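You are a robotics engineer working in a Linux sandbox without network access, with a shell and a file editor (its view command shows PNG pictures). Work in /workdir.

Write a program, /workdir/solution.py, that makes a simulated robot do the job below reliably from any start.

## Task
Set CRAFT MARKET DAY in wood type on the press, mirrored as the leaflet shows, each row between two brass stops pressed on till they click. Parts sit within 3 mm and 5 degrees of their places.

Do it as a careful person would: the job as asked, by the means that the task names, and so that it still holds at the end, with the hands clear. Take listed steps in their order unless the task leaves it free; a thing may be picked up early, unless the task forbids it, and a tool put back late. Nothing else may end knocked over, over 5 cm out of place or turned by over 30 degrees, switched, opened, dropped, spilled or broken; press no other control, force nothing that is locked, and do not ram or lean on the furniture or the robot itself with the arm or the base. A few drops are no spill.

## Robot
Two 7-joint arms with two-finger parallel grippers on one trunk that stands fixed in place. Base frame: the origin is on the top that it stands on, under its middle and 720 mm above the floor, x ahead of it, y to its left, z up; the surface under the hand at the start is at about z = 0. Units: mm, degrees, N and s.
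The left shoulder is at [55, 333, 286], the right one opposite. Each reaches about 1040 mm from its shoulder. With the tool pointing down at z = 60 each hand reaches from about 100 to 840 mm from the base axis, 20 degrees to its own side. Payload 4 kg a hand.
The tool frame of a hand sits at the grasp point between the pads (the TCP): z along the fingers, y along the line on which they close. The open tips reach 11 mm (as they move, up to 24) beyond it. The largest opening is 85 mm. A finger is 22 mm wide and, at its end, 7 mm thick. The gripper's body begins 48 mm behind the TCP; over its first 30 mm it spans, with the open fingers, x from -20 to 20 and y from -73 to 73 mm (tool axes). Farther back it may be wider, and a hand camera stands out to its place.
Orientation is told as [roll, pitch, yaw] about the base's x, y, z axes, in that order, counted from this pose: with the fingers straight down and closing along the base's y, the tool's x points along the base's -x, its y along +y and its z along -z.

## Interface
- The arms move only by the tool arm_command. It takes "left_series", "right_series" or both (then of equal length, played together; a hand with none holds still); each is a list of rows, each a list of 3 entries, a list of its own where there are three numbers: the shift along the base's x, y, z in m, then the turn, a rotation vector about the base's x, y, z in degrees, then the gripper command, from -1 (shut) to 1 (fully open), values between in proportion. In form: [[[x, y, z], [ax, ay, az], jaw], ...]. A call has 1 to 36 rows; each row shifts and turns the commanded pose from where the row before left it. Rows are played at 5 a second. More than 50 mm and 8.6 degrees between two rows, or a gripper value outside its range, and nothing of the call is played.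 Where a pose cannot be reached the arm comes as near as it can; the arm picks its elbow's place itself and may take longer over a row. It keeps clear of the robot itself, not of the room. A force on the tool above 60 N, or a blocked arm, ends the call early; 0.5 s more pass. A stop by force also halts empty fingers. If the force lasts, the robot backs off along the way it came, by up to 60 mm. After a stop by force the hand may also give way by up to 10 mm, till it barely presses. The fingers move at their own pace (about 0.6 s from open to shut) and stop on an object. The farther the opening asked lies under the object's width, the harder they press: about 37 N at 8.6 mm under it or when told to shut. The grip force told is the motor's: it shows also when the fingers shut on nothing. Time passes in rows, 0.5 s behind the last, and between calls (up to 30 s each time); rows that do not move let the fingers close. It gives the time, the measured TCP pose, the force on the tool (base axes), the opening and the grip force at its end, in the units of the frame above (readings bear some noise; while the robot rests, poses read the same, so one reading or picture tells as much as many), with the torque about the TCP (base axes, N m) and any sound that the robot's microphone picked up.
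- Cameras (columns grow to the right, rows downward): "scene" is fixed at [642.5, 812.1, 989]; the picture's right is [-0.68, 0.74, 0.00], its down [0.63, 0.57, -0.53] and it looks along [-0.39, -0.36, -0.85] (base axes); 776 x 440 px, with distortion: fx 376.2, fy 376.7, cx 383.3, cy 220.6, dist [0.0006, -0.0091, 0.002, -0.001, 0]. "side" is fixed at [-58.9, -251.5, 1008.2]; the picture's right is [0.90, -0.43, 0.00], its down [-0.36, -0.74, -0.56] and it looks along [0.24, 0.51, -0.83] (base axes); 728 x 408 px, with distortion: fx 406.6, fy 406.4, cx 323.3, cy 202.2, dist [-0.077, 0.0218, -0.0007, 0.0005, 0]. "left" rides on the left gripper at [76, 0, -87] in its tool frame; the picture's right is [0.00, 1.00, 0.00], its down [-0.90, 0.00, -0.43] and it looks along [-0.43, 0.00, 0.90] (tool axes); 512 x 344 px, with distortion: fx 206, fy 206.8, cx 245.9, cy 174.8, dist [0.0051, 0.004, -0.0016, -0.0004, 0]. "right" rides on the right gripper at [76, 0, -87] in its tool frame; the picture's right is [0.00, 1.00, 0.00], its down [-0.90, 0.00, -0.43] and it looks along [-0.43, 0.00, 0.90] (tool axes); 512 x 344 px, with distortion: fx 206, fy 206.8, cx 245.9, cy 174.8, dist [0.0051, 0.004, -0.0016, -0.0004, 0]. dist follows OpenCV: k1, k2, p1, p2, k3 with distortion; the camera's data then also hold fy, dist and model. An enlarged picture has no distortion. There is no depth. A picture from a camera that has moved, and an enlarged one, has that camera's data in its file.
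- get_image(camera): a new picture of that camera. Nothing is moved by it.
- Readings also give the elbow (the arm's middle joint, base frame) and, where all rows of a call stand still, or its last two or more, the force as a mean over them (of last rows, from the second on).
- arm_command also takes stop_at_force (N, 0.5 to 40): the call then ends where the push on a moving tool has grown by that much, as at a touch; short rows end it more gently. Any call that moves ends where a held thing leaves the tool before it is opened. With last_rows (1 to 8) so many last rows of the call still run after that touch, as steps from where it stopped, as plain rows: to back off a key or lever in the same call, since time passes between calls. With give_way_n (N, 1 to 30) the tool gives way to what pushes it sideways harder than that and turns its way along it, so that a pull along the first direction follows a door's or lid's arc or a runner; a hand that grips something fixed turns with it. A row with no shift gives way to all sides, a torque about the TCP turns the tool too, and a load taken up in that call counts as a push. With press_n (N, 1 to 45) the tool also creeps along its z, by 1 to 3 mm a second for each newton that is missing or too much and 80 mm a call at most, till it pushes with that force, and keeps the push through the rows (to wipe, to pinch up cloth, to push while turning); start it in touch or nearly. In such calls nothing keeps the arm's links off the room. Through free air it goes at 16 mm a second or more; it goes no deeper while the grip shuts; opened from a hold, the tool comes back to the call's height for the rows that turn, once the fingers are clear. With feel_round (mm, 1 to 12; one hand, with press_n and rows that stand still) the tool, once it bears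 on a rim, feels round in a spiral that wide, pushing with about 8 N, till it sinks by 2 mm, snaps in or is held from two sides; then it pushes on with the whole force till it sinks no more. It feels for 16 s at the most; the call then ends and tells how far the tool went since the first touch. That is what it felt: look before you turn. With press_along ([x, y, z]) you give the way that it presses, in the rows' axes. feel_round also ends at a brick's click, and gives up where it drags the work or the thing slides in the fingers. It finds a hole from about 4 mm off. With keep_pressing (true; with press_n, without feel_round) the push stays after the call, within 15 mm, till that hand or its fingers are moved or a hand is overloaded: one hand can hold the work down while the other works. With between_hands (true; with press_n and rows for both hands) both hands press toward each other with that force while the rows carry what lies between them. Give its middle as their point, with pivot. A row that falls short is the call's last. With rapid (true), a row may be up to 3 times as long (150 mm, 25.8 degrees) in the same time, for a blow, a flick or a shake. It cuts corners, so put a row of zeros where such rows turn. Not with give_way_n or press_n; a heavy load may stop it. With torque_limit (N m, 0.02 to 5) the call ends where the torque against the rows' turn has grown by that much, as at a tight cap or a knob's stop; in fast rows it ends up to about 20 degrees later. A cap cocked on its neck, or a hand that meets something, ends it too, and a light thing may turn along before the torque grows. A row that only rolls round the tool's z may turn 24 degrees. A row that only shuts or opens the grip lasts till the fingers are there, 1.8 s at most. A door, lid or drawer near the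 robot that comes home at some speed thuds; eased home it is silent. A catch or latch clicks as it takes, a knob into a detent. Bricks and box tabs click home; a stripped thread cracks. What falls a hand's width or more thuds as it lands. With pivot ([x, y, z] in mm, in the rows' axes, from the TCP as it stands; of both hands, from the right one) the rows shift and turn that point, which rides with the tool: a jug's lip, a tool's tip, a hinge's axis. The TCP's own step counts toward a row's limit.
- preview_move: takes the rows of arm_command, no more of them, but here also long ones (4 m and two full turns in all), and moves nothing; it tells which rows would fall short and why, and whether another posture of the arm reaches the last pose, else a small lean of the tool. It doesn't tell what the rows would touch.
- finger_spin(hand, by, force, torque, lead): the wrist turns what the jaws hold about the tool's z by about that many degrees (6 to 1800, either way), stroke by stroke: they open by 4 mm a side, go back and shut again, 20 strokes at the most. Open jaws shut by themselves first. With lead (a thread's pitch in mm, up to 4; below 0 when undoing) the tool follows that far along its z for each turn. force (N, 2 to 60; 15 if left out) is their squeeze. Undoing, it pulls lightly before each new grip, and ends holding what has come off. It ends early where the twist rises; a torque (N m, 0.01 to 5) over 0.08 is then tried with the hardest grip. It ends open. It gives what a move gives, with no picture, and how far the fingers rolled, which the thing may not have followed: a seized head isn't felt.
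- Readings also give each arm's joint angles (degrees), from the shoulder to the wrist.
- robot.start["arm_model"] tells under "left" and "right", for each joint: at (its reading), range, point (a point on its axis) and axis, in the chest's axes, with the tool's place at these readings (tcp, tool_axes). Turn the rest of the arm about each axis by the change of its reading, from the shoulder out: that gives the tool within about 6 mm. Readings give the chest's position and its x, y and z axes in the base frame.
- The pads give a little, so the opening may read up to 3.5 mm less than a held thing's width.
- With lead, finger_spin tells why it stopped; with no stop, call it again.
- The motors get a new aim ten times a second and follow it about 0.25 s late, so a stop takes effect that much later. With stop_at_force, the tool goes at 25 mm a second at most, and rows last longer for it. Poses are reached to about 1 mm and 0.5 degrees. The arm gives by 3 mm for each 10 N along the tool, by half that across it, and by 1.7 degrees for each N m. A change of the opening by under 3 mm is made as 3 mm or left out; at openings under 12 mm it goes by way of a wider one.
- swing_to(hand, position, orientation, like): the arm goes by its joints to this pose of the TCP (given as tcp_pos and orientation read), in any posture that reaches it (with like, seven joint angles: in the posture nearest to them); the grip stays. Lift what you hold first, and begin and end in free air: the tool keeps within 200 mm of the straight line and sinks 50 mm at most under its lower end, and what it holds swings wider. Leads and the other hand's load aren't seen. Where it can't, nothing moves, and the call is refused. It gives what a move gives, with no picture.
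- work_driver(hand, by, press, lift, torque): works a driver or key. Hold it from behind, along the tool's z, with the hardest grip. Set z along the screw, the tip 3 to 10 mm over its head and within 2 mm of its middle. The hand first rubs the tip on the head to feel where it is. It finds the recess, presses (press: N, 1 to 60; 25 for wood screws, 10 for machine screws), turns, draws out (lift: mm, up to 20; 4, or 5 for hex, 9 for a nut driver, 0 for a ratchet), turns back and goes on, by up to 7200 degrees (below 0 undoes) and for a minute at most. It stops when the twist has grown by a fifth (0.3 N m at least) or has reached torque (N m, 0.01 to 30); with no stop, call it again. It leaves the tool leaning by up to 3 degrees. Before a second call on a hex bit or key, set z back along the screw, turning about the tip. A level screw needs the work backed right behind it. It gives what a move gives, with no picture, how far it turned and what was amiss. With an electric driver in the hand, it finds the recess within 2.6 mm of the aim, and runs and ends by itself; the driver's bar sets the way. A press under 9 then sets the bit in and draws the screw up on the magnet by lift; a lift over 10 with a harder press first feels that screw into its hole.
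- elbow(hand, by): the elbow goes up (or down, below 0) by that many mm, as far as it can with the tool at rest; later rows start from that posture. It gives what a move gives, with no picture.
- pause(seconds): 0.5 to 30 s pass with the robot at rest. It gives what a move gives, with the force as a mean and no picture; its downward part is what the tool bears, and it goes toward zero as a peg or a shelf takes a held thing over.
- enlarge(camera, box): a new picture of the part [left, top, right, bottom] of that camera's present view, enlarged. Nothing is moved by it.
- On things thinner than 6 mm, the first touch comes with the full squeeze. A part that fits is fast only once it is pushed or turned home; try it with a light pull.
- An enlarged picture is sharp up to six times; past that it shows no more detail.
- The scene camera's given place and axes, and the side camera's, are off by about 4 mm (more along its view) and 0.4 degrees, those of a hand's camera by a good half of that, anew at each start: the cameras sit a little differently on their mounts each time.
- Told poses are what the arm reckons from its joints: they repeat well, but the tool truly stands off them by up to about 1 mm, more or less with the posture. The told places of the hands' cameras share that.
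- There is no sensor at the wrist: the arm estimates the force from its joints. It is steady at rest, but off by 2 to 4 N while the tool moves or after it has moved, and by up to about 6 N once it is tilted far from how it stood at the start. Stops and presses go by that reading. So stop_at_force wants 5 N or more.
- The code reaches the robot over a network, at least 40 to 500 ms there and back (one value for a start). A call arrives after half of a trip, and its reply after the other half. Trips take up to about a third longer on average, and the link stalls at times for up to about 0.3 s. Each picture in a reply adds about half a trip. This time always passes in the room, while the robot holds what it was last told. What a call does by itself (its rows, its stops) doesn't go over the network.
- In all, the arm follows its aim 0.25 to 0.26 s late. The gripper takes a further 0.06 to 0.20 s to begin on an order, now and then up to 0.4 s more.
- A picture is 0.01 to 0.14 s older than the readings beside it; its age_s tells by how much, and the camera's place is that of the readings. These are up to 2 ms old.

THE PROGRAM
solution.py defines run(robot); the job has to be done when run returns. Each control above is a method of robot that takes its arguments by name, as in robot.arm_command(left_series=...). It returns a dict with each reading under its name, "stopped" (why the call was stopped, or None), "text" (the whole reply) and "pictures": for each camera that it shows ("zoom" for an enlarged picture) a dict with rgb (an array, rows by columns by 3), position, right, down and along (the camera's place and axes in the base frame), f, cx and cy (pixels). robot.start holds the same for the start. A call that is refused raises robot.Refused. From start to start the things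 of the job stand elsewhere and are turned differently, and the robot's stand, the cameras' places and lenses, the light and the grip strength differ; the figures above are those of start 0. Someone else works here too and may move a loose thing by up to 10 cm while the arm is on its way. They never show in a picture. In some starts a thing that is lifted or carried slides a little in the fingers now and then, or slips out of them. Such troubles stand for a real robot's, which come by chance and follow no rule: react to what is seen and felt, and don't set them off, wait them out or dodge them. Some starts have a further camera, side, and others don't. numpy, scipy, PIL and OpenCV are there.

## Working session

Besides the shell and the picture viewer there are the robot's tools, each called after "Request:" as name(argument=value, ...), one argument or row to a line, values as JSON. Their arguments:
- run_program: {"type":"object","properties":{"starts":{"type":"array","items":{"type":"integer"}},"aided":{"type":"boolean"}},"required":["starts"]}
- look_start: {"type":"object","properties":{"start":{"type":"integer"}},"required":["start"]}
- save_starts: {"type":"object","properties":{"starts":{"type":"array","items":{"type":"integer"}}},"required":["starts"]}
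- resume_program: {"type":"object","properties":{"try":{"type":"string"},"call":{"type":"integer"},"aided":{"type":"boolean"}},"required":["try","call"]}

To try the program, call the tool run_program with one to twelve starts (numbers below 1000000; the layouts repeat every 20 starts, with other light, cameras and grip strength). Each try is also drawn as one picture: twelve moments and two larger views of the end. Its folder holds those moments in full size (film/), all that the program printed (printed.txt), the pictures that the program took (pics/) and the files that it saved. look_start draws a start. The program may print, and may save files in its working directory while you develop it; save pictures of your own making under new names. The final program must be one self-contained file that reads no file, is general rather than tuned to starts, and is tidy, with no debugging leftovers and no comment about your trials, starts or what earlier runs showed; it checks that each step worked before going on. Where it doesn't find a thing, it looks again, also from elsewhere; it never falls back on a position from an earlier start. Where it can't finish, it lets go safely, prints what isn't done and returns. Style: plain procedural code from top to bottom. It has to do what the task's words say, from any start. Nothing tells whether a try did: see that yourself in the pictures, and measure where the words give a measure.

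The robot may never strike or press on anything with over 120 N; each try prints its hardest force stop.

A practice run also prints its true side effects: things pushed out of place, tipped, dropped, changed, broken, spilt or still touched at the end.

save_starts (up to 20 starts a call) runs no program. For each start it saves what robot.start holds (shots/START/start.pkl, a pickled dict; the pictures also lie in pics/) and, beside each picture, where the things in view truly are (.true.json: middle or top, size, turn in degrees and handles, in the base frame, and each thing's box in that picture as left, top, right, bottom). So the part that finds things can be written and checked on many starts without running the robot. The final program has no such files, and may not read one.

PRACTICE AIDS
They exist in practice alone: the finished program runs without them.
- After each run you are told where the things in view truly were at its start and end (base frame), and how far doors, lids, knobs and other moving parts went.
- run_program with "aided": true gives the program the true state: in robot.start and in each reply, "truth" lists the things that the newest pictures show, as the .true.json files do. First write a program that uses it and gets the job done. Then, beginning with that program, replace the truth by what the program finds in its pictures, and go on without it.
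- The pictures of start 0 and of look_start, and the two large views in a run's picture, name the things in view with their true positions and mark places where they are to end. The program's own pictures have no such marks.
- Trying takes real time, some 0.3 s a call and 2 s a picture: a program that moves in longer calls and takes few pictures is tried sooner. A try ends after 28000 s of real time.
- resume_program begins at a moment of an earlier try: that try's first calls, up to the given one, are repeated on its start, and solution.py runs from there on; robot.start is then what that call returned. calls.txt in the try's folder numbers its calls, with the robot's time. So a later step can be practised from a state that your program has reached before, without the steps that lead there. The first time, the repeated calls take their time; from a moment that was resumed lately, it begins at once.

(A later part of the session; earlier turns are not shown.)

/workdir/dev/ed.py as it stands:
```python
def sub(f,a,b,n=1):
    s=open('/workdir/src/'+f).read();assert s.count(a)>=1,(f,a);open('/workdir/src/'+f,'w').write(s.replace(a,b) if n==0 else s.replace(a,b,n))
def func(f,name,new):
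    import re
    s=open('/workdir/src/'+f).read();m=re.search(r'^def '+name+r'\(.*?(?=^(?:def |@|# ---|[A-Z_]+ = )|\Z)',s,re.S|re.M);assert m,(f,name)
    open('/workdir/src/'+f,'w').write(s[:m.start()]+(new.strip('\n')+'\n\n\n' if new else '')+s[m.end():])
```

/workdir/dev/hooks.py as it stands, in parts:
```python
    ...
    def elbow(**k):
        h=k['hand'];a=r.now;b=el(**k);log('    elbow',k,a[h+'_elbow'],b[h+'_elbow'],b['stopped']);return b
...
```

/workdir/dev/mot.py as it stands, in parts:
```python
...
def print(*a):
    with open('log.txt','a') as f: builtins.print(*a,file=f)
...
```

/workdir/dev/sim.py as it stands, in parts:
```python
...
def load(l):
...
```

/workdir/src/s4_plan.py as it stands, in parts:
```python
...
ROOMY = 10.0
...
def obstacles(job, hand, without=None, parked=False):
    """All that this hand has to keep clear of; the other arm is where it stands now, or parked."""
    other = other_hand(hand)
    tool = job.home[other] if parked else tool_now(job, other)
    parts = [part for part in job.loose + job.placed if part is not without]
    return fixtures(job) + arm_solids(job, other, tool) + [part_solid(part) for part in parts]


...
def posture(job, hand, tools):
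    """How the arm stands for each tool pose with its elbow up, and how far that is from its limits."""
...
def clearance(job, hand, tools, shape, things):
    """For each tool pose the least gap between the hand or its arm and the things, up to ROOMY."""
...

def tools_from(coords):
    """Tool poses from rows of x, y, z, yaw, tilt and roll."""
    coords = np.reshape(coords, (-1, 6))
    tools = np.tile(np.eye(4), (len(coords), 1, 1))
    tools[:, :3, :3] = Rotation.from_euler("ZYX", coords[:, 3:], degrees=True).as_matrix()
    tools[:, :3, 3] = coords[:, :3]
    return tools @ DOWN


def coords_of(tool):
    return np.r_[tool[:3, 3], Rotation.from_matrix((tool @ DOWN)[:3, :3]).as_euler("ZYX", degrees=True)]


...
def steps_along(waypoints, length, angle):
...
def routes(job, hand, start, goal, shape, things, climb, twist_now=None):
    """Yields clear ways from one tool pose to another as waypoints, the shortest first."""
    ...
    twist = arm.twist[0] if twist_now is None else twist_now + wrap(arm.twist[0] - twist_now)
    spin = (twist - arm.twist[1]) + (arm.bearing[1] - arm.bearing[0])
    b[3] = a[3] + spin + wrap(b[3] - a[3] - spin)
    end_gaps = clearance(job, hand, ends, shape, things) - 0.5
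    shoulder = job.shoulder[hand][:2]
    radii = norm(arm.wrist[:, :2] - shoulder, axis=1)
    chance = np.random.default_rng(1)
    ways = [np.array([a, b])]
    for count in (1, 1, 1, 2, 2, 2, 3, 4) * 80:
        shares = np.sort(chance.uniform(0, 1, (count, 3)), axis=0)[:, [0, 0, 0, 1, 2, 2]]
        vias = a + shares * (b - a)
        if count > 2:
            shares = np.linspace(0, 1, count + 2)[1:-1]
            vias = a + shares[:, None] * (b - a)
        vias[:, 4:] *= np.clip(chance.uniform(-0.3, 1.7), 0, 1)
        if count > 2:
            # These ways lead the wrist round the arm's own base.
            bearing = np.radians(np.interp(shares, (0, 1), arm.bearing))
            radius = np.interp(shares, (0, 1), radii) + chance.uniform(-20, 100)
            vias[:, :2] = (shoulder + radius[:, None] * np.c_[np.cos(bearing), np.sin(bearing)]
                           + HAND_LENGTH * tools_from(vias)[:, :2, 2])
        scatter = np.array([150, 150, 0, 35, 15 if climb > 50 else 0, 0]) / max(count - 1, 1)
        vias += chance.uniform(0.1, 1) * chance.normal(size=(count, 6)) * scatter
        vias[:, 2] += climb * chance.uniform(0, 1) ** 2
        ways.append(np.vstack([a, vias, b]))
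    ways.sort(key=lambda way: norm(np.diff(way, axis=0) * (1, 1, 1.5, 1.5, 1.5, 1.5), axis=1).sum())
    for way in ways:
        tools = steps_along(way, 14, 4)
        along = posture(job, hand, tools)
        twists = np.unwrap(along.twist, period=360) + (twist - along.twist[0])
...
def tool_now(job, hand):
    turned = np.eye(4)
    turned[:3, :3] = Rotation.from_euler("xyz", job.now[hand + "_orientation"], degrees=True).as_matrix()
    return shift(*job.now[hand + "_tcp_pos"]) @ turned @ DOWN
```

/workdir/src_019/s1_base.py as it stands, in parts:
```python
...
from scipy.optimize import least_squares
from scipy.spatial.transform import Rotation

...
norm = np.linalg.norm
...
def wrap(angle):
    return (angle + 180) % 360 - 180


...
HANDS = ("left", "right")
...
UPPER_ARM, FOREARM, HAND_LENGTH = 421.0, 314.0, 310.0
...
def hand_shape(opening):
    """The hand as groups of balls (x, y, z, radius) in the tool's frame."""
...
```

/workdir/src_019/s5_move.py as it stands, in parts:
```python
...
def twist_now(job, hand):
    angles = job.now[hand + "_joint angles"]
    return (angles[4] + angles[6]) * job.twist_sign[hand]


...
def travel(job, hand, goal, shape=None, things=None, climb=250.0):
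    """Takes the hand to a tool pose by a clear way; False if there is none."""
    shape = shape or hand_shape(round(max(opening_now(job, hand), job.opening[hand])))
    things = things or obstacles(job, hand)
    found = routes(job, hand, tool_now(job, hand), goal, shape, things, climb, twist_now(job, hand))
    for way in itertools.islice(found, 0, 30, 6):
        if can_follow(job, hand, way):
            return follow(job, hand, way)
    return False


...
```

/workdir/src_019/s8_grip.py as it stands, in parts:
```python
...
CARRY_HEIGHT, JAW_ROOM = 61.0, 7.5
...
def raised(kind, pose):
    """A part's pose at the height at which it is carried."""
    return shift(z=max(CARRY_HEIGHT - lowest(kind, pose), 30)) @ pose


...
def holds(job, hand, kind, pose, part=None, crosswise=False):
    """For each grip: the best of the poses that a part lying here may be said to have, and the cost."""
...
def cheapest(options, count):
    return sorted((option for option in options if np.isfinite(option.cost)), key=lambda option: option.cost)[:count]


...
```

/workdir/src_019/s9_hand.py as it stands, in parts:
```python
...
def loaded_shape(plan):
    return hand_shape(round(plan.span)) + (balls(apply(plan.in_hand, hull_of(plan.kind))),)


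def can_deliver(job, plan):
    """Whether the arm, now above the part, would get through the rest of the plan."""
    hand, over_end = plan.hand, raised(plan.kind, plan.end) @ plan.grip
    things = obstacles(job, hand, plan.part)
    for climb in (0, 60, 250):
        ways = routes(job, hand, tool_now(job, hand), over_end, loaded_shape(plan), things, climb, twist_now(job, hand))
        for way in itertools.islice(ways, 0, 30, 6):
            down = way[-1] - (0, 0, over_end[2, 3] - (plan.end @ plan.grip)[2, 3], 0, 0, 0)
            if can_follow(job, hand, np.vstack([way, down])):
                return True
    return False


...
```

```bash
cd /workdir && cat > dev/t16.py <<'E'
exec(open('/workdir/dev/sim.py').read().split("if __name__")[0])
for l in (16,18):
    job=load(l);part=job.loose[-1];k=part.kind
    job.loose=[p for p in job.loose if p.kind!=k or p is part]
    print(l,job.shoulder,{h:coords_of(job.home[h]).round() for h in HANDS})
    for hand in HANDS:
      for cw in (False,True):
        for h in cheapest(holds(job,hand,k,part.pose,part,cw),5):
            tool=raised(k,h.pose)@h.grip;a=posture(job,hand,tool[None]);sh=hand_shape(round(h.span+JAW_ROOM))
            t=time.time();w=list(itertools.islice(routes(job,hand,job.home[hand],tool,sh,obstacles(job,hand),250,twist_now(job,hand)),3))
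            print(hand,cw,round(h.cost,1),coords_of(tool).round(),'bear',a.bearing.round(),'tw',a.twist.round(),'str',a.stretch.round(),'wrist',a.wrist.round(),len(w),round(time.time()-t,1))
E
python3 dev/t16.py
```

```text
16 {'left': array([ 60.2, 329.9, 285.8]), 'right': array([  60.2, -330.1,  285.8])} {'left': array([ 433.,  545.,  310., -150.,    0.,    0.]), 'right': array([ 490., -330.,  310.,  180.,    0.,    0.])}
right False 0.4 [-125.  -32.   88.   37.  -20.    0.] bear [139.] tw [-83.] str [90.] wrist [[-210.  -96.  380.]] 0 0.8
right False 0.7 [-130.  -36.   88.   37.  -20.    0.] bear [140.] tw [-82.] str [92.] wrist [[-215. -100.  380.]] 0 0.8
right False 0.7 [-120.  -29.   88.   37.  -20.    0.] bear [138.] tw [-84.] str [88.] wrist [[-205.  -93.  380.]] 0 0.8
right False 0.9 [-131.  -37.   89. -143.   30.    0.] bear [148.] tw [104.] str [82.] wrist [[-255. -130.  357.]] 0 0.8
right False 0.9 [-127.  -34.   88. -143.   40.    0.] bear [153.] tw [108.] str [60.] wrist [[-287. -154.  326.]] 0 0.9
18 {'left': array([ 60. , 330.1, 285.9]), 'right': array([  60. , -329.9,  285.9])} {'left': array([ 432.,  545.,  310., -150.,    0.,    0.]), 'right': array([ 490., -330.,  310.,  180.,    0.,    0.])}
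left False 0.8 [-127.   13.   88.  -17.  -20.    0.] bear [-135.] tw [67.] str [116.] wrist [[-228.   44.  380.]] 0 0.8
left False 0.9 [-130.   14.   88.  163.   40.    0.] bear [-146.] tw [-119.] str [89.] wrist [[-320.   72.  326.]] 0 0.8
left False 1.2 [-130.   14.   88.  163.   45.    0.] bear [-148.] tw [-120.] str [81.] wrist [[-339.   78.  307.]] 0 0.8
left False 1.3 [-127.   13.   93.  -17.  -20.    0.] bear [-135.] tw [68.] str [113.] wrist [[-228.   44.  385.]] 0 0.8
left False 1.3 [-128.   14.   89.  163.   30.    0.] bear [-141.] tw [-116.] str [107.] wrist [[-277.   59.  357.]] 0 0.8
right False 1.0 [-130.   14.   88.  163.   40.    0.] bear [133.] tw [141.] str [129.] wrist [[-320.   72.  326.]] 0 0.8
right False 1.3 [-130.   14.   88.  163.   45.    0.] bear [134.] tw [140.] str [107.] wrist [[-339.   78.  307.]] 0 0.8
right False 1.5 [-128.   14.   89.  163.   30.    0.] bear [131.] tw [141.] str [148.] wrist [[-277.   59.  357.]] 0 0.8
right False 1.5 [-130.   14.   87.  163.   50.    0.] bear [135.] tw [139.] str [86.] wrist [[-357.   83.  286.]] 0 0.8
right False 1.9 [-129.   14.   93.  163.   40.    0.] bear [133.] tw [140.] str [127.] wrist [[-320.   72.  331.]] 0 0.8
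```

```bash
cd /workdir && python3 - <<'E'
exec(open('dev/ed.py').read())
sub('s4_plan.py','''    for count in (1, 1, 1, 2, 2, 2, 3, 4) * 80:''','''    for count in (1, 1, 1, 2, 2, 2, 3, 4, 4, 5) * 100:''')
sub('s4_plan.py','''            radius = np.interp(shares, (0, 1), radii) + chance.uniform(-20, 100)
''','''            radius = np.interp(shares, (0, 1), radii) + chance.uniform(-20, 100)
            if chance.uniform() < 0.5:
                radius = np.minimum(radius, chance.uniform(170, 280))
''')
E
python3 dev/t16.py
```

```text
16 {'left': array([ 60.2, 329.9, 285.8]), 'right': array([  60.2, -330.1,  285.8])} {'left': array([ 433.,  545.,  310., -150.,    0.,    0.]), 'right': array([ 490., -330.,  310.,  180.,    0.,    0.])}
right False 0.4 [-125.  -32.   88.   37.  -20.    0.] bear [139.] tw [-83.] str [90.] wrist [[-210.  -96.  380.]] 0 1.6
right False 0.7 [-130.  -36.   88.   37.  -20.    0.] bear [140.] tw [-82.] str [92.] wrist [[-215. -100.  380.]] 0 1.6
right False 0.7 [-120.  -29.   88.   37.  -20.    0.] bear [138.] tw [-84.] str [88.] wrist [[-205.  -93.  380.]] 0 1.8
right False 0.9 [-131.  -37.   89. -143.   30.    0.] bear [148.] tw [104.] str [82.] wrist [[-255. -130.  357.]] 0 1.6
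right False 0.9 [-127.  -34.   88. -143.   40.    0.] bear [153.] tw [108.] str [60.] wrist [[-287. -154.  326.]] 0 1.5
18 {'left': array([ 60. , 330.1, 285.9]), 'right': array([  60. , -329.9,  285.9])} {'left': array([ 432.,  545.,  310., -150.,    0.,    0.]), 'right': array([ 490., -330.,  310.,  180.,    0.,    0.])}
left False 0.8 [-127.   13.   88.  -17.  -20.    0.] bear [-135.] tw [67.] str [116.] wrist [[-228.   44.  380.]] 0 1.6
left False 0.9 [-130.   14.   88.  163.   40.    0.] bear [-146.] tw [-119.] str [89.] wrist [[-320.   72.  326.]] 0 1.6
left False 1.2 [-130.   14.   88.  163.   45.    0.] bear [-148.] tw [-120.] str [81.] wrist [[-339.   78.  307.]] 0 1.7
left False 1.3 [-127.   13.   93.  -17.  -20.    0.] bear [-135.] tw [68.] str [113.] wrist [[-228.   44.  385.]] 0 1.6
left False 1.3 [-128.   14.   89.  163.   30.    0.] bear [-141.] tw [-116.] str [107.] wrist [[-277.   59.  357.]] 0 1.6
right False 1.0 [-130.   14.   88.  163.   40.    0.] bear [133.] tw [141.] str [129.] wrist [[-320.   72.  326.]] 0 1.9
right False 1.3 [-130.   14.   88.  163.   45.    0.] bear [134.] tw [140.] str [107.] wrist [[-339.   78.  307.]] 0 1.7
right False 1.5 [-128.   14.   89.  163.   30.    0.] bear [131.] tw [141.] str [148.] wrist [[-277.   59.  357.]] 0 1.7
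right False 1.5 [-130.   14.   87.  163.   50.    0.] bear [135.] tw [139.] str [86.] wrist [[-357.   83.  286.]] 0 1.6
right False 1.9 [-129.   14.   93.  163.   40.    0.] bear [133.] tw [140.] str [127.] wrist [[-320.   72.  331.]] 0 1.7
```

```bash
cd /workdir && cat > dev/t17.py <<'E'
exec(open('/workdir/dev/sim.py').read().split("if __name__")[0])
job=load(16);hand='right';x,y,_=job.shoulder[hand];th=obstacles(job,hand);sh=hand_shape(58)
for z in (100,160,220,300):
  print('z',z)
  for r in (150,180,210,240,270,300,350,400):
    row=''
    for b in range(50,160,10):
        t=tools_from([(x+r*math.cos(math.radians(b)),y+r*math.sin(math.radians(b)),z,a,0,0) for a in range(0,360,15)])
        a=posture(job,hand,t);g=clearance(job,hand,t,sh,th)
        row+=f'{np.sum((g>=8)):3d}'
    print(r,row,'stretch',a.stretch[0].round(),a.elbow[0].round())
E
python3 dev/t17.py; python3 - <<'E'
import pickle
s=pickle.load(open('/workdir/shots/16/start.pkl','rb'))
print(s['arm_model']['right']['range'])
E
```

```text
z 100
150   6  9 18 18 17 18 18 17 18 18  8 stretch -48.0 [  24. -309.  705.]
180   0  4 14 24 24 24 24 24 24 24 24 stretch -24.0 [   5. -298.  702.]
210   0  0 14 24 24 21 21 24 24 24 24 stretch 1.0 [ -14. -288.  698.]
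240   0  4 16 24 20  9 10 18 24 24 24 stretch 27.0 [ -31. -278.  693.]
270   0 10 24 16  3  0  0  0 24 24 24 stretch 53.0 [ -47. -268.  688.]
300   6 24 24 10  0  0  0  0 24 24 24 stretch 63.0 [ -63. -259.  682.]
350  24 24 24  8  0  0  0  0  0 24 24 stretch 72.0 [ -90. -243.  670.]
400  24 24 24 24  6  0  0  0 24 24 24 stretch 72.0 [-116. -229.  655.]
z 160
150  18 17 18 18 17 18 18 17 18 18 17 stretch -49.0 [ 113. -361.  702.]
180  10 12 24 24 24 24 24 24 24 24 24 stretch -31.0 [  84. -344.  706.]
210  10 10 24 24 24 22 21 24 24 24 24 stretch -14.0 [  57. -328.  707.]
240   0 12 24 24 21 18 13 19 24 24 24 stretch 2.0 [  32. -314.  706.]
270   6 24 24 24 19  0  0  0 24 24 24 stretch 16.0 [   9. -301.  703.]
300  24 24 24 24 11  0  0  0  0 24 24 stretch 30.0 [ -13. -288.  698.]
350  24 24 24 24  8  0  0  0  0 24 24 stretch 53.0 [ -47. -268.  688.]
400  24 24 24 24 20  0  0  0  0 24 24 stretch 72.0 [ -80. -249.  674.]
z 220
150   0  0  0  0  0  0  0  0  0 20 19 stretch -83.0 [ 165. -390.  689.]
180  24 24  0  0  0  0  0 24 24 24 24 stretch -63.0 [ 134. -373.  698.]
210  24 24 24 24 24 24 24 24 24 24 24 stretch -44.0 [ 105. -356.  704.]
240  24 24 24 24 24 20 17 18 24 24 24 stretch -27.0 [  77. -340.  706.]
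270  24 24 24 24 21  7  0  0 22 24 24 stretch -10.0 [  51. -325.  707.]
300  24 24 24 24 19  0  0  0  0 24 24 stretch 5.0 [  26. -310.  705.]
350  24 24 24 24 20  0  0  0  0 24 24 stretch 30.0 [ -13. -288.  698.]
400  24 24 24 24 21  0  0  0  0 24 24 stretch 55.0 [ -51. -266.  687.]
z 300
150   0  0  0  0  0  0  0  0  0  0 24 stretch -104.0 [ 196. -409.  676.]
180   0  0  0  0  0  0  0  0  0  0 24 stretch -85.0 [ 168. -392.  688.]
210  24 24  0  0  0  0  0 24 24 24 24 stretch -66.0 [ 140. -376.  697.]
240  24 24 24 24 24 21 19 20 24 24 24 stretch -49.0 [ 112. -360.  702.]
270  24 24 24 24 24 16  2  7 19 24 24 stretch -32.0 [  85. -345.  706.]
300  24 24 24 24 24  6  0  0  0 24 24 stretch -15.0 [  59. -329.  707.]
350  24 24 24 24 22  0  0  0  0 24 24 stretch 11.0 [  17. -305.  704.]
400  24 24 24 24 24  7  0  0  0 24 24 stretch 38.0 [ -24. -281.  695.]
[[-175.0, 175.0], [-126.0, 126.0], [-175.0, 175.0], [2.0, 145.0], [-175.0, 175.0], [-117.0, 117.0], [-175.0, 175.0]]
```

```bash
cd /workdir && python3 - <<'E'
exec(open('dev/ed.py').read())
func('s4_plan.py','routes','''
def detours(shoulder, a, b, arm, climb):
    """Yields ways between two rows of coordinates: straight, over random waypoints, and round the arm's own base."""
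    chance = np.random.default_rng(1)
    yield np.array([a, b])
    for count in (1, 1, 1, 2, 2, 2) * 80:
        vias = a + np.sort(chance.uniform(0, 1, (count, 3)), axis=0)[:, [0, 0, 0, 1, 2, 2]] * (b - a)
        vias[:, 4:] *= np.clip(chance.uniform(-0.3, 1.7), 0, 1)
        vias += chance.uniform(0.1, 1) * chance.normal(size=(count, 6)) * (150, 150, 0, 35, 15 * (climb > 50), 0)
        vias[:, 2] += climb * chance.uniform(0, 1) ** 2
        yield np.vstack([a, vias, b])
    radii = norm(arm.wrist[:, :2] - shoulder[:2], axis=1)
    for count in (3, 4, 6, 6) * 80:
        # The ways with many waypoints keep low and close to the base, to get past the mast.
        tight = count > 4
        shares = np.linspace(chance.uniform(0, 0.4), chance.uniform(0.6, 1), count)
        vias = a + shares[:, None] * (b - a)
        vias[:, 3] += chance.normal() * 25
        vias[:, 4:] *= 0 if tight else np.clip(chance.uniform(-0.3, 1.7), 0, 1)
        vias[:, 2] = min(a[2], b[2]) + chance.uniform(0, 30) if tight else vias[:, 2] + climb * chance.uniform(0, 1) ** 2
        radius = chance.uniform(225, 255) if tight else np.interp(shares, (0, 1), radii) + chance.uniform(-20, 100)
        bearing = np.radians(np.interp(shares, (0, 1), arm.bearing))
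        vias[:, :2] = shoulder[:2] + (radius * np.array([np.cos(bearing), np.sin(bearing)])).T
        vias[:, :2] += HAND_LENGTH * tools_from(vias)[:, :2, 2]
        yield np.vstack([a, vias, b])


def routes(job, hand, start, goal, shape, things, climb, twist_now=None):
    """Yields clear ways from one tool pose to another as waypoints, the shortest first."""
    ends = np.array([start, goal])
    a, b, arm = coords_of(start), coords_of(goal), posture(job, hand, ends)
    twist = arm.twist[0] if twist_now is None else twist_now + wrap(arm.twist[0] - twist_now)
    spin = (twist - arm.twist[1]) + (arm.bearing[1] - arm.bearing[0])
    b[3] = a[3] + spin + wrap(b[3] - a[3] - spin)
    end_gaps = clearance(job, hand, ends, shape, things) - 0.5
    for way in sorted(detours(job.shoulder[hand], a, b, arm, climb), key=length_of):
        tools = steps_along(way, 14, 4)
        along = posture(job, hand, tools)
        twists = np.unwrap(along.twist, period=360) + (twist - along.twist[0])
        if along.stretch.min() < min(arm.stretch.min() - 1, 12) or abs(twists).max() > max(178, abs(twist) + 2):
            continue
        if along.winding.min() < min(arm.winding.min() - 8, 0) and abs(twist) < 170:
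            continue
        count = np.arange(len(tools))
        needed = np.minimum(np.minimum(end_gaps[0] + 1.2 * count, end_gaps[1] + 1.2 * count[::-1]), 8)
        if all((clearance(job, hand, tools[part], shape, things) >= needed[part]).all()
               for part in (slice(2, None, 5), slice(None))):
            yield way
''')
sub('s4_plan.py','''def detours(''','''def length_of(waypoints):
    return norm(np.diff(waypoints, axis=0) * (1, 1, 1.5, 1.5, 1.5, 1.5), axis=1).sum()


def detours(''')
E
sed -i 's/,3))$/,30))/' dev/t16.py; python3 dev/t16.py
```

```text
16 {'left': array([ 60.2, 329.9, 285.8]), 'right': array([  60.2, -330.1,  285.8])} {'left': array([ 433.,  545.,  310., -150.,    0.,    0.]), 'right': array([ 490., -330.,  310.,  180.,    0.,    0.])}
right False 0.4 [-125.  -32.   88.   37.  -20.    0.] bear [139.] tw [-83.] str [90.] wrist [[-210.  -96.  380.]] 0 2.2
right False 0.7 [-130.  -36.   88.   37.  -20.    0.] bear [140.] tw [-82.] str [92.] wrist [[-215. -100.  380.]] 0 2.1
right False 0.7 [-120.  -29.   88.   37.  -20.    0.] bear [138.] tw [-84.] str [88.] wrist [[-205.  -93.  380.]] 0 2.4
right False 0.9 [-131.  -37.   89. -143.   30.    0.] bear [148.] tw [104.] str [82.] wrist [[-255. -130.  357.]] 0 2.1
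right False 0.9 [-127.  -34.   88. -143.   40.    0.] bear [153.] tw [108.] str [60.] wrist [[-287. -154.  326.]] 0 2.1
18 {'left': array([ 60. , 330.1, 285.9]), 'right': array([  60. , -329.9,  285.9])} {'left': array([ 432.,  545.,  310., -150.,    0.,    0.]), 'right': array([ 490., -330.,  310.,  180.,    0.,    0.])}
left False 0.8 [-127.   13.   88.  -17.  -20.    0.] bear [-135.] tw [67.] str [116.] wrist [[-228.   44.  380.]] 0 2.1
left False 0.9 [-130.   14.   88.  163.   40.    0.] bear [-146.] tw [-119.] str [89.] wrist [[-320.   72.  326.]] 0 2.1
left False 1.2 [-130.   14.   88.  163.   45.    0.] bear [-148.] tw [-120.] str [81.] wrist [[-339.   78.  307.]] 0 2.2
left False 1.3 [-127.   13.   93.  -17.  -20.    0.] bear [-135.] tw [68.] str [113.] wrist [[-228.   44.  385.]] 0 2.0
left False 1.3 [-128.   14.   89.  163.   30.    0.] bear [-141.] tw [-116.] str [107.] wrist [[-277.   59.  357.]] 0 1.9
right False 1.0 [-130.   14.   88.  163.   40.    0.] bear [133.] tw [141.] str [129.] wrist [[-320.   72.  326.]] 0 2.3
right False 1.3 [-130.   14.   88.  163.   45.    0.] bear [134.] tw [140.] str [107.] wrist [[-339.   78.  307.]] 0 2.3
right False 1.5 [-128.   14.   89.  163.   30.    0.] bear [131.] tw [141.] str [148.] wrist [[-277.   59.  357.]] 0 2.1
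right False 1.5 [-130.   14.   87.  163.   50.    0.] bear [135.] tw [139.] str [86.] wrist [[-357.   83.  286.]] 0 2.2
right False 1.9 [-129.   14.   93.  163.   40.    0.] bear [133.] tw [140.] str [127.] wrist [[-320.   72.  331.]] 0 2.1
```

```bash
cd /workdir && cat > dev/t17.py <<'E'
exec(open('/workdir/dev/sim.py').read().split("if __name__")[0])
job=load(16);hand='right';part=job.loose[-1];k=part.kind
h=cheapest(holds(job,hand,k,part.pose,part,False),5)[0]
goal=raised(k,h.pose)@h.grip;start=job.home[hand];things=obstacles(job,hand);shape=hand_shape(58)
ends=np.array([start,goal]);a,b,arm=coords_of(start),coords_of(goal),posture(job,hand,ends)
twist=arm.twist[0];spin=(twist-arm.twist[1])+(arm.bearing[1]-arm.bearing[0]);b[3]=a[3]+spin+wrap(b[3]-a[3]-spin)
print(a,b,arm.twist,clearance(job,hand,ends,shape,things))
n=0
for way in detours(job.shoulder[hand],a,b,arm,250):
    if len(way)<8: continue
    tools=steps_along(way,14,4);al=posture(job,hand,tools);g=clearance(job,hand,tools,shape,things);i=g.argmin()
    gs=[clearance(job,hand,tools[i:i+1],shape,[t])[0] for t in things]
    print(al.stretch.min().round(),al.bearing[al.stretch.argmin()].round(),g.min().round(),coords_of(tools[i]).round(),al.bearing[i].round(),np.argmin(gs),way[1].round(),way[-2].round())
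    n+=1
    if n>24: break
E
python3 dev/t17.py
```

```text
[ 490.2 -330.1  310.   180.     0.     0. ] [-125.1   -32.34   88.35  397.    -20.      0.  ] [  0.   -83.09] [10. 10.]
13.0 22.0 -21.0 [ 32. -96. 106. -53.   0.   0.] 97.0 10 [ 225. -159.  106.  228.   -0.    0.] [ -41. -116.  106.  336.   -0.    0.]
25.0 13.0 -28.0 [-34. -67. 103.  -7.  -6.   0.] 115.0 10 [ 289. -219.  110.  214.   -0.    0.] [  3. -82. 110. 335.  -0.   0.]
16.0 20.0 -9.0 [ 242. -170.  114.  -99.    0.    0.] 41.0 3 [ 250. -177.  114.  257.   -0.    0.] [-123. -170.  114.  413.   -0.    0.]
9.0 25.0 -21.0 [ 31. -96. 106. -52.   0.   0.] 97.0 10 [ 204. -140.  106.  239.   -0.    0.] [-107. -160.  106.  366.   -0.    0.]
28.0 5.0 -25.0 [ 43. -84. 102. -43.   0.   0.] 94.0 10 [ 303. -289.  102.  185.   -0.    0.] [ -44. -107.  102.  350.   -0.    0.]
7.0 24.0 -10.0 [ 199. -153.  104.  -74.    0.    0.] 52.0 3 [ 199. -153.  104.  286.   -0.    0.] [ -35. -126.  104.  384.   -0.    0.]
14.0 22.0 -17.0 [-17. -80. 104.  14.  -4.   0.] 112.0 10 [ 227. -150.  107.  283.   -0.    0.] [  6. -91. 107. 369.  -0.   0.]
26.0 10.0 -11.0 [ 235. -162.   98.  -73.    0.    0.] 44.0 2 [ 288. -242.   98.  252.   -0.    0.] [ -76. -128.   98.  412.   -0.    0.]
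23.0 21.0 -23.0 [-54. -81.  95.  -8.  -7.   0.] 121.0 10 [ 294. -282.   99.  177.   -0.    0.] [ -19. -105.   99.  329.   -0.    0.]
23.0 14.0 -18.0 [  1. -77.  93.   2.  -5.   0.] 108.0 10 [ 299. -304.   94.  213.   -0.    0.] [ 39. -91.  94. 352.  -0.   0.]
12.0 24.0 -21.0 [ 49. -82. 106. -36.   0.   0.] 93.0 10 [ 210. -129.  106.  262.   -0.    0.] [ -91. -130.  106.  377.   -0.    0.]
19.0 8.0 -30.0 [ -8. -89. 107. -37.  -4.  -0.] 109.0 10 [ 281. -270.  111.  172.   -0.    0.] [  23. -104.  111.  303.   -0.    0.]
16.0 19.0 -48.0 [  7. -75.  95. -38.  -7.   0.] 107.0 10 [ 232. -173.   98.  215.   -0.    0.] [ 77. -98.  98. 283.  -0.   0.]
15.0 22.0 -9.0 [ 262. -174.  132.  -96.    0.    0.] 38.0 3 [ 234. -155.  110.  275.   -0.    0.] [ -48. -108.  110.  385.   -0.    0.]
18.0 16.0 -20.0 [ 34. -92. 117. -44.   0.   0.] 96.0 10 [ 269. -207.  117.  213.   -0.    0.] [ -89. -139.  117.  366.   -0.    0.]
15.0 21.0 -14.0 [   1. -115.  109.  -68.    0.    0.] 105.0 10 [ 285. -297.  109.  141.   -0.    0.] [-103. -172.  109.  340.   -0.    0.]
13.0 21.0 -31.0 [-40. -92. 112. -53.  -4.   0.] 114.0 10 [ 246. -179.  117.  176.   -0.    0.] [ -22. -105.  117.  287.   -0.    0.]
13.0 21.0 -14.0 [ 210. -159.   95. -112.    0.    0.] 49.0 2 [ 217. -165.   95.  244.   -0.    0.] [ -10. -113.   95.  340.   -0.    0.]
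14.0 21.0 -17.0 [  8. -78.  95.  -2.  -5.   0.] 108.0 10 [ 220. -158.   98.  275.   -0.    0.] [ 56. -95.  98. 344.  -0.   0.]
16.0 19.0 -24.0 [ 19. -77.  98. -15.  -5.   0.] 105.0 10 [ 235. -169.  101.  257.   -0.    0.] [ 71. -92. 101. 327.  -0.   0.]
27.0 2.0 -54.0 [-39. -56. 102. -37. -10.   0.] 115.0 10 [ 312. -317.  115.  112.   -0.    0.] [ 43. -78. 115. 254.  -0.   0.]
28.0 7.0 -41.0 [ 17. -67. 101. -26.  -5.  -0.] 103.0 10 [ 304. -265.  105.  197.   -0.    0.] [ 58. -78. 105. 315.  -0.   0.]
15.0 39.0 -20.0 [ 213. -153.   90. -102.    0.    0.] 49.0 2 [ 258. -205.   90.  232.   -0.    0.] [ -47. -122.   90.  364.   -0.    0.]
30.0 4.0 -14.0 [-87. -45.  90.  28. -15.   0.] 131.0 9 [ 308. -294.   96.  223.   -0.    0.] [ 29. -82.  96. 362.  -0.   0.]
18.0 17.0 -10.0 [ 256. -195.  112.  -71.    0.    0.] 35.0 3 [ 262. -202.  112.  286.   -0.    0.] [ -76. -133.  112.  430.   -0.    0.]
```

```bash
cd /workdir && python3 - <<'E'
exec(open('dev/ed.py').read())
func('s4_plan.py','detours','''
def detours(shoulder, a, b, arm, climb):
    """Yields ways between two rows of coordinates: straight, over random waypoints, and round the arm's own base."""
    def round_base(vias, bearings, radii):
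        wrists = shoulder[:2] + (radii * np.array([np.cos(np.radians(bearings)), np.sin(np.radians(bearings))])).T
        return np.vstack([a, np.c_[wrists + HAND_LENGTH * tools_from(vias)[:, :2, 2], vias[:, 2:]], b])

    chance = np.random.default_rng(1)
    yield np.array([a, b])
    for count in (1, 1, 1, 2, 2, 2, 3, 4) * 80:
        shares = np.linspace(0, 1, count + 2)[1:-1]
        mixed = np.sort(chance.uniform(0, 1, (count, 3)), axis=0)[:, [0, 0, 0, 1, 2, 2]]
        vias = a + (b - a) * (mixed if count < 3 else shares[:, None])
        vias[:, 4:] *= np.clip(chance.uniform(-0.3, 1.7), 0, 1)
        scatter = np.array([150, 150, 0, 35, 15 if climb > 50 else 0, 0]) / max(count - 1, 1)
        vias += chance.uniform(0.1, 1) * chance.normal(size=(count, 6)) * scatter
        vias[:, 2] += climb * chance.uniform(0, 1) ** 2
        radii = np.interp(shares, (0, 1), norm(arm.wrist[:, :2] - shoulder[:2], axis=1)) + chance.uniform(-40, 120, count)
        yield np.vstack([a, vias, b]) if count < 3 else round_base(vias, np.interp(shares, (0, 1), arm.bearing), radii)
    # Past the mast there is only a narrow lane, low and close to the base.
    lane = -np.sign(shoulder[1]) * np.array([65, 85, 100, 115, 135])
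    if min(arm.bearing) < lane[2] < max(arm.bearing):
        ends = np.array([1, 0, 0, 0, 1])
        for _ in range(200):
            bearings = np.sort(lane + 15 * ends * chance.uniform(-1, 1, 5))[::int(np.sign(arm.bearing[1] - arm.bearing[0]))]
            vias = np.zeros((5, 6))
            vias[:, 2] = chance.uniform(90, 135) + ends * chance.uniform(0, 90, 5)
            vias[:, 3] = a[3] + arm.twist[0] + bearings - arm.bearing[0] + chance.uniform(-170, 170)
            yield round_base(vias, bearings, chance.uniform(225, 255) + ends * chance.uniform(10, 110, 5))
''')
E
python3 dev/t16.py
```

```text
16 {'left': array([ 60.2, 329.9, 285.8]), 'right': array([  60.2, -330.1,  285.8])} {'left': array([ 433.,  545.,  310., -150.,    0.,    0.]), 'right': array([ 490., -330.,  310.,  180.,    0.,    0.])}
right False 0.4 [-125.  -32.   88.   37.  -20.    0.] bear [139.] tw [-83.] str [90.] wrist [[-210.  -96.  380.]] 4 1.6
right False 0.7 [-130.  -36.   88.   37.  -20.    0.] bear [140.] tw [-82.] str [92.] wrist [[-215. -100.  380.]] 5 1.6
right False 0.7 [-120.  -29.   88.   37.  -20.    0.] bear [138.] tw [-84.] str [88.] wrist [[-205.  -93.  380.]] 4 1.5
right False 0.9 [-131.  -37.   89. -143.   30.    0.] bear [148.] tw [104.] str [82.] wrist [[-255. -130.  357.]] 2 1.5
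right False 0.9 [-127.  -34.   88. -143.   40.    0.] bear [153.] tw [108.] str [60.] wrist [[-287. -154.  326.]] 2 1.5
18 {'left': array([ 60. , 330.1, 285.9]), 'right': array([  60. , -329.9,  285.9])} {'left': array([ 432.,  545.,  310., -150.,    0.,    0.]), 'right': array([ 490., -330.,  310.,  180.,    0.,    0.])}
left False 0.8 [-127.   13.   88.  -17.  -20.    0.] bear [-135.] tw [67.] str [116.] wrist [[-228.   44.  380.]] 0 1.3
left False 0.9 [-130.   14.   88.  163.   40.    0.] bear [-146.] tw [-119.] str [89.] wrist [[-320.   72.  326.]] 0 1.3
left False 1.2 [-130.   14.   88.  163.   45.    0.] bear [-148.] tw [-120.] str [81.] wrist [[-339.   78.  307.]] 0 1.4
left False 1.3 [-127.   13.   93.  -17.  -20.    0.] bear [-135.] tw [68.] str [113.] wrist [[-228.   44.  385.]] 0 1.3
left False 1.3 [-128.   14.   89.  163.   30.    0.] bear [-141.] tw [-116.] str [107.] wrist [[-277.   59.  357.]] 0 1.4
right False 1.0 [-130.   14.   88.  163.   40.    0.] bear [133.] tw [141.] str [129.] wrist [[-320.   72.  326.]] 0 1.6
right False 1.3 [-130.   14.   88.  163.   45.    0.] bear [134.] tw [140.] str [107.] wrist [[-339.   78.  307.]] 0 1.5
right False 1.5 [-128.   14.   89.  163.   30.    0.] bear [131.] tw [141.] str [148.] wrist [[-277.   59.  357.]] 1 1.6
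right False 1.5 [-130.   14.   87.  163.   50.    0.] bear [135.] tw [139.] str [86.] wrist [[-357.   83.  286.]] 0 1.4
right False 1.9 [-129.   14.   93.  163.   40.    0.] bear [133.] tw [140.] str [127.] wrist [[-320.   72.  331.]] 0 1.5
```

```bash
cd /workdir && python3 - <<'E'
exec(open('dev/ed.py').read())
func('s4_plan.py','length_of','')
func('s4_plan.py','detours','''
def detours(a, b, climb):
    """The straight way between two rows of coordinates and ways over random waypoints, the shortest first."""
    chance, ways = np.random.default_rng(1), [np.array([a, b])]
    for count in (1, 2) * 240:
        vias = a + (b - a) * np.sort(chance.uniform(0, 1, (count, 3)), axis=0)[:, [0, 0, 0, 1, 2, 2]]
        vias[:, 4:] *= np.clip(chance.uniform(-0.3, 1.7), 0, 1)
        vias += chance.uniform(0.1, 1) * chance.normal(size=(count, 6)) * (150, 150, 0, 35, 15 * (climb > 50), 0)
        vias[:, 2] += climb * chance.uniform(0, 1) ** 2
        ways.append(np.vstack([a, vias, b]))
    return sorted(ways, key=lambda way: norm(np.diff(way, axis=0) * EFFORT, axis=1).sum())


def lattice(job, hand, top, shape, things):
    """The coordinates of upright tool poses all round the arm's base that are free and no higher than top."""
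    radii, heights = (230, 245, 260, 295, 340, 400, 470, 540), [z for z in (95, 120, 160, 220, 290) if z <= top]
    bearing, radius, z, twist = np.array(list(itertools.product(range(-160, 161, 10), radii, heights, range(-165, 166, 22)))).T
    x, y = job.shoulder[hand][:2, None] + radius * np.array([np.cos(np.radians(bearing)), np.sin(np.radians(bearing))])
    nodes = np.c_[x, y, z, bearing + 180 - twist, 0 * z, 0 * z]
    nodes = nodes[posture(job, hand, tools_from(nodes)).stretch > 14]
    return nodes[clearance(job, hand, tools_from(nodes), shape, things) >= ROOMY]


def lattice_ways(nodes, is_clear):
    """Yields clear ways from the first node to the second over the others."""
    tree = cKDTree(nodes * EFFORT)
    links = tree.sparse_distance_matrix(tree, 95, output_type="coo_matrix").tolil()
    for end in (0, 1):
        lengths, near = tree.query(tree.data[end], min(150, len(nodes)))
        links[end, near] = links[near, end] = lengths ** 2 / 60
    links, passable = links.tocsr(), functools.cache(lambda i, j: is_clear(nodes[[i, j]]))
    for _ in range(120):
        lengths, onward = dijkstra(links, indices=1, return_predecessors=True)
        if np.isinf(lengths[0]):
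            return
        path = [0]
        while path[-1] != 1:
            path.append(onward[path[-1]])
        blocked = [link for link in zip(path, path[1:]) if not passable(*link)]
        for i, j in blocked or zip(path, path[1:]):
            links[j, i] = np.inf
        if not blocked:
            kept = [0]
            while kept[-1] != 1:
                kept.append(next(j for j in path[::-1] if passable(kept[-1], j)))
            yield nodes[kept]
''')
func('s4_plan.py','routes','''
def routes(job, hand, start, goal, shape, things, climb, twist_now):
    """Yields clear ways from one tool pose to another as waypoints, the simple ones first."""
    ends = np.array([start, goal])
    a, b, arm = coords_of(start), coords_of(goal), posture(job, hand, ends)
    twist = twist_now + wrap(arm.twist[0] - twist_now)
    # Yaws are counted so that they tell how far the wrist is wound.
    for coords, yaw in zip((a, b), arm.bearing + 180 - (twist, arm.twist[1])):
        coords[3] = yaw + wrap(coords[3] - yaw)
    end_gaps = clearance(job, hand, ends, shape, things) - 0.5

    def is_clear(way):
        coords = coords_along(way, 14, 4)
        tools = tools_from(coords)
        along = posture(job, hand, tools)
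        twists = along.bearing + 180 - coords[:, 3]
        twists += wrap(along.twist - twists)
        if along.stretch.min() < min(arm.stretch.min() - 1, 12) or abs(twists).max() > max(178, abs(twist) + 2):
            return False
        if along.winding.min() < min(arm.winding.min() - 8, 0) and abs(twist) < 170:
            return False
        needed = np.minimum(np.min(end_gaps + norm((coords[:, None] - (a, b)) * EFFORT, axis=2) / 12, axis=1), 8)
        return all((clearance(job, hand, tools[part], shape, things) >= needed[part]).all()
                   for part in (slice(len(tools) // 2 % 5, None, 5), slice(None)))

    yield from itertools.islice(filter(is_clear, detours(a, b, climb)), 0, 24, 6)
    nodes = lattice(job, hand, max(a[2], b[2], 90) + 35 + climb, shape, things)
    yield from itertools.islice(lattice_ways(np.vstack([a, b, nodes]), is_clear), 3)
''')
func('s4_plan.py','steps_along','''
def coords_along(waypoints, length, angle):
    """Coordinates along a way, in steps of at most this length and angle."""
    coords = [waypoints[:1]]
    for a, b in zip(waypoints, waypoints[1:]):
        turning = math.hypot(abs(b[3] - a[3]) + abs(b[5] - a[5]), b[4] - a[4])
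        count = math.ceil(max(norm(b[:3] - a[:3]) / length, turning / angle, 1e-6))
        coords.append(np.linspace(a, b, count + 1)[1:])
    return np.vstack(coords)


def steps_along(waypoints, length, angle):
    return tools_from(coords_along(waypoints, length, angle))
''')
sub('s4_plan.py','''def tools_from(coords):''','''EFFORT = np.array([1, 1, 1.5, 1.5, 1.5, 1.5])


def tools_from(coords):''')
sub('s1_base.py','''from scipy.spatial.transform''','''from scipy.sparse.csgraph import dijkstra
from scipy.spatial import cKDTree
from scipy.spatial.transform''')
sub('s5_move.py','''    found = routes(job, hand, tool_now(job, hand), goal, shape, things, climb, twist_now(job, hand))
    for way in itertools.islice(found, 0, 30, 6):
''','''    for way in routes(job, hand, tool_now(job, hand), goal, shape, things, climb, twist_now(job, hand)):
''')
sub('s9_hand.py','''        ways = routes(job, hand, tool_now(job, hand), over_end, loaded_shape(plan), things, climb, twist_now(job, hand))
        for way in itertools.islice(ways, 0, 30, 6):
''','''        for way in routes(job, hand, tool_now(job, hand), over_end, loaded_shape(plan), things, climb, twist_now(job, hand)):
''')
E
cat >> dev/t16.py <<'E'
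            if w: print('     ',[x[:5].round().astype(int).tolist() for x in w[0][1:-1]])
E
python3 --version; python3 dev/t16.py
```

```text
Python 3.13.15
16 {'left': array([ 60.2, 329.9, 285.8]), 'right': array([  60.2, -330.1,  285.8])} {'left': array([ 433.,  545.,  310., -150.,    0.,    0.]), 'right': array([ 490., -330.,  310.,  180.,    0.,    0.])}
right False 0.4 [-125.  -32.   88.   37.  -20.    0.] bear [139.] tw [-83.] str [90.] wrist [[-210.  -96.  380.]] 3 1.9
      [[250, -104, 160, 285, 0], [-62, -118, 95, 377, 0], [-129, -104, 95, 387, 0]]
right False 0.7 [-130.  -36.   88.   37.  -20.    0.] bear [140.] tw [-82.] str [92.] wrist [[-215. -100.  380.]] 3 1.7
      [[250, -104, 160, 285, 0], [-62, -118, 95, 377, 0], [-129, -104, 95, 387, 0]]
right False 0.7 [-120.  -29.   88.   37.  -20.    0.] bear [138.] tw [-84.] str [88.] wrist [[-205.  -93.  380.]] 3 1.9
      [[250, -104, 160, 285, 0], [-62, -118, 95, 377, 0], [-129, -104, 95, 387, 0]]
right False 0.9 [-131.  -37.   89. -143.   30.    0.] bear [148.] tw [104.] str [82.] wrist [[-255. -130.  357.]] 3 1.9
      [[279, -70, 160, 197, 0], [20, -104, 95, 203, 0], [-55, -131, 95, 201, 0], [-129, -104, 95, 211, 0]]
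right False 0.9 [-127.  -34.   88. -143.   40.    0.] bear [153.] tw [108.] str [60.] wrist [[-287. -154.  326.]] 3 2.0
      [[279, -70, 160, 197, 0], [20, -104, 95, 203, 0], [-55, -131, 95, 201, 0], [-129, -104, 95, 211, 0]]
18 {'left': array([ 60. , 330.1, 285.9]), 'right': array([  60. , -329.9,  285.9])} {'left': array([ 432.,  545.,  310., -150.,    0.,    0.]), 'right': array([ 490., -330.,  310.,  180.,    0.,    0.])}
left False 0.8 [-127.   13.   88.  -17.  -20.    0.] bear [-135.] tw [67.] str [116.] wrist [[-228.   44.  380.]] 3 3.6
      [[287, 290, 95, 93, 0], [259, 215, 95, 73, 0], [208, 154, 95, 53, 0], [139, 114, 95, 33, 0], [60, 100, 95, 13, 0], [-62, 118, 95, 5, 0], [-200, 112, 95, -15, 0]]
left False 0.9 [-130.   14.   88.  163.   40.    0.] bear [-146.] tw [-119.] str [89.] wrist [[-320.   72.  326.]] 3 3.3
      [[320, 330, 120, 169, 0], [236, 182, 95, 129, 0], [175, 131, 95, 131, 0], [100, 104, 95, 133, 0], [20, 104, 95, 135, 0], [-55, 131, 95, 137, 0], [-107, 131, 95, 127, 0], [-130, 104, 95, 127, 0]]
left False 1.2 [-130.   14.   88.  163.   45.    0.] bear [-148.] tw [-120.] str [81.] wrist [[-339.   78.  307.]] 3 3.2
      [[320, 330, 120, 169, 0], [236, 182, 95, 129, 0], [175, 131, 95, 131, 0], [100, 104, 95, 133, 0], [20, 104, 95, 135, 0], [-55, 131, 95, 137, 0], [-107, 131, 95, 127, 0], [-130, 104, 95, 127, 0]]
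left False 1.3 [-127.   13.   93.  -17.  -20.    0.] bear [-135.] tw [68.] str [113.] wrist [[-228.   44.  385.]] 3 3.4
      [[305, 330, 95, 81, 0], [276, 251, 95, 61, 0], [236, 182, 95, 41, 0], [175, 131, 95, 21, 0], [100, 104, 95, 1, 0], [20, 104, 95, -19, 0], [-62, 118, 95, -39, 0], [-130, 104, 95, -71, 0]]
left False 1.3 [-128.   14.   89.  163.   30.    0.] bear [-141.] tw [-116.] str [107.] wrist [[-277.   59.  357.]] 3 3.5
      [[320, 330, 120, 169, 0], [236, 182, 95, 129, 0], [175, 131, 95, 131, 0], [100, 104, 95, 133, 0], [20, 104, 95, 135, 0], [-55, 131, 95, 137, 0], [-107, 131, 95, 127, 0], [-130, 104, 95, 127, 0]]
right False 1.0 [-130.   14.   88.  163.   40.    0.] bear [133.] tw [141.] str [129.] wrist [[-320.   72.  326.]] 3 4.4
      [[320, -111, 220, 121, 0], [190, -105, 120, 119, 0], [-200, -111, 95, 155, 0], [-246, -73, 95, 155, 0]]
right False 1.3 [-130.   14.   88.  163.   45.    0.] bear [134.] tw [140.] str [107.] wrist [[-339.   78.  307.]] 3 4.5
      [[320, -111, 220, 121, 0], [190, -105, 120, 119, 0], [-200, -111, 95, 155, 0], [-246, -73, 95, 155, 0]]
right False 1.5 [-128.   14.   89.  163.   30.    0.] bear [131.] tw [141.] str [148.] wrist [[-277.   59.  357.]] 3 4.0
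      [[320, -111, 220, 121, 0], [190, -105, 120, 119, 0], [-200, -111, 95, 177, 0]]
right False 1.5 [-130.   14.   87.  163.   50.    0.] bear [135.] tw [139.] str [86.] wrist [[-357.   83.  286.]] 3 4.1
      [[320, -111, 220, 121, 0], [190, -105, 120, 119, 0], [-200, -111, 95, 155, 0], [-246, -73, 95, 155, 0]]
right False 1.9 [-129.   14.   93.  163.   40.    0.] bear [133.] tw [140.] str [127.] wrist [[-320.   72.  331.]] 3 3.4
      [[320, -111, 220, 121, 0], [190, -105, 120, 119, 0], [-200, -111, 95, 177, 0], [-246, -73, 95, 177, 0]]
```

```bash
cd /workdir && timeout 570 python3 dev/sim.py 16 18 0 1 2 3 4 5 6 7 8 9 12 13
```

```text
16: rows 812 t 18 s:r0 s:r0 s:l0 C:l0 R:r0 A:r0 F:r-10 T:l0 M:r30 A:r20 R:r-20 K:r10 E:l10 T:r20 TROUBLE a part that is needed can't be found or reached the D of DAY
18: rows 1167 t 32 s:r0 s:r0 s:l0 C:l20 R:r0 A:l0 F:l-20 T:l0 M:r0 A:r0 R:r20 K:r20 E:l0 T>:r30 T:l0 D:l-10 A:r30 Y:l0 s:r0 s:l0 s:l0
0: rows 1266 t 12 s:r0 s:r0 s:r0 C:l0 R:l10 A:l10 F:l10 T:l10 M:r0 A:r0 R:r10 K:l40 E:r20 T:l10 D:r0 A:l40 Y>:l-10 Y:r10 s:l0 s:l0 s:l20
1: rows 1297 t 13 s:r0 s:r0 s:r0 C:l0 R:r0 A:l20 F:l10 T:l-20 M:l-20 A:r-10 R:l30 K:l40 E:r10 T:l-20 D:l40 A>:l10(5) A:l40 Y:l50(7) s:l10 s:l20 s:l45(4)
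2: rows 1277 t 10 s:r0 s:r0 s:r0 C:l10 R:r10 A:l10 F:l10 T:l-10 M:r-10 A:r0 R:l20 K:l-20 E:r20 T:l-10 D:r0 A>:l0 A:r10 Y:l30 s:l0 s:l10 s:r30
3: rows 1379 t 11 s:r0 s:r0 s:r0 C:l10 R:r10 A:l-10 F:l10 T:l10 M:r0 A:r0 R:r10 K:l-20 E:l20 T:l10 D:r0 A>:l0 A:r10 Y>:l-10 Y:r10 s:l0 s:l10 s:r30
4: rows 1210 t 9 s:r0 s:r0 s:r0 C:l10 R:r10 A:l10 F:l0 T:l10 M:l-20 A:r20 R:r10 K:l20 E:l10 T:l-10 D:r0 A:l40 Y>:l-10 Y:l30 s:l0 s:l10 s:l45
5: rows 1325 t 13 s:r0 s:r0 s:r0 C:l10 R:r10 A:l20 F:l-20 T:l-20 M:l-20 A>:r-10 A:r0 R:r-10 K:l40 E:r10 T:l-20 D:l40 A>:l0(5) A:l40 Y:l50(7) s:l10 s:l20 s:l45(6)
6: rows 1237 t 12 s:r10 s:r10 s:l20 C:r0 R:r10 A:r10 F:r10 T:l0 M:r-10 A:r-20 R:r-20 K:l0 E:r10 T:l0 D:r30 A:l0 Y:l10 s:l0 s:l0 s:r45
7: rows 1255 t 12 s:r0 s:r0 s:r0 C:l10 R:r0 A:l30 F:l-20 T:l-20 M:r-10 A:r-10 R:r-10 K:l40 E:r10 T:l-20 D:l40 A>:l0(5) A:l40 Y>:l-10(8) Y:l50(5) s:l10 s:l20 s:l45(4)
8: rows 1129 t 9 s:r0 s:r0 s:r0 C:l0 R:r10 A:l10 F:l10 T:l0 M:r0 A:r10 R:l30 K:l20 E:l20 T:l-10 D:r0 A:l40 Y:l30 s:l0 s:l0 s:l45
9: rows 1239 t 10 s:r0 s:r0 s:r0 C:l10 R:l10 A:l-10 F:l0 T:l0 M:r-10 A:r0 R:l30 K:l-20 E:r20 T:l-10 D:r0 A>:l0 A:r10 Y:l30 s:l0 s:l0 s:l45
12: rows 1333 t 12 s:r0 s:r0 s:r0 C:l0 R:r0 A:r0 F:l10 T:l-20 M>:l-10 M:l20 A:l20 R:r-10 K:l40 E:r10 T:l-20 D:l40 A:l40 Y:l50(6) s:l10 s:l20 s:l45(4)
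13: rows 1119 t 11 s:r0 s:r0 s:r0 C:l0 R:l10 A:l10 F:l0 T:l10 M:r-10 A:l20 R:l-20 K:l-20 E:r10 T:l-20 D:r0 A>:r-10 A:r0 Y:l40 s:l0 s:l10 s:l45(5)
```

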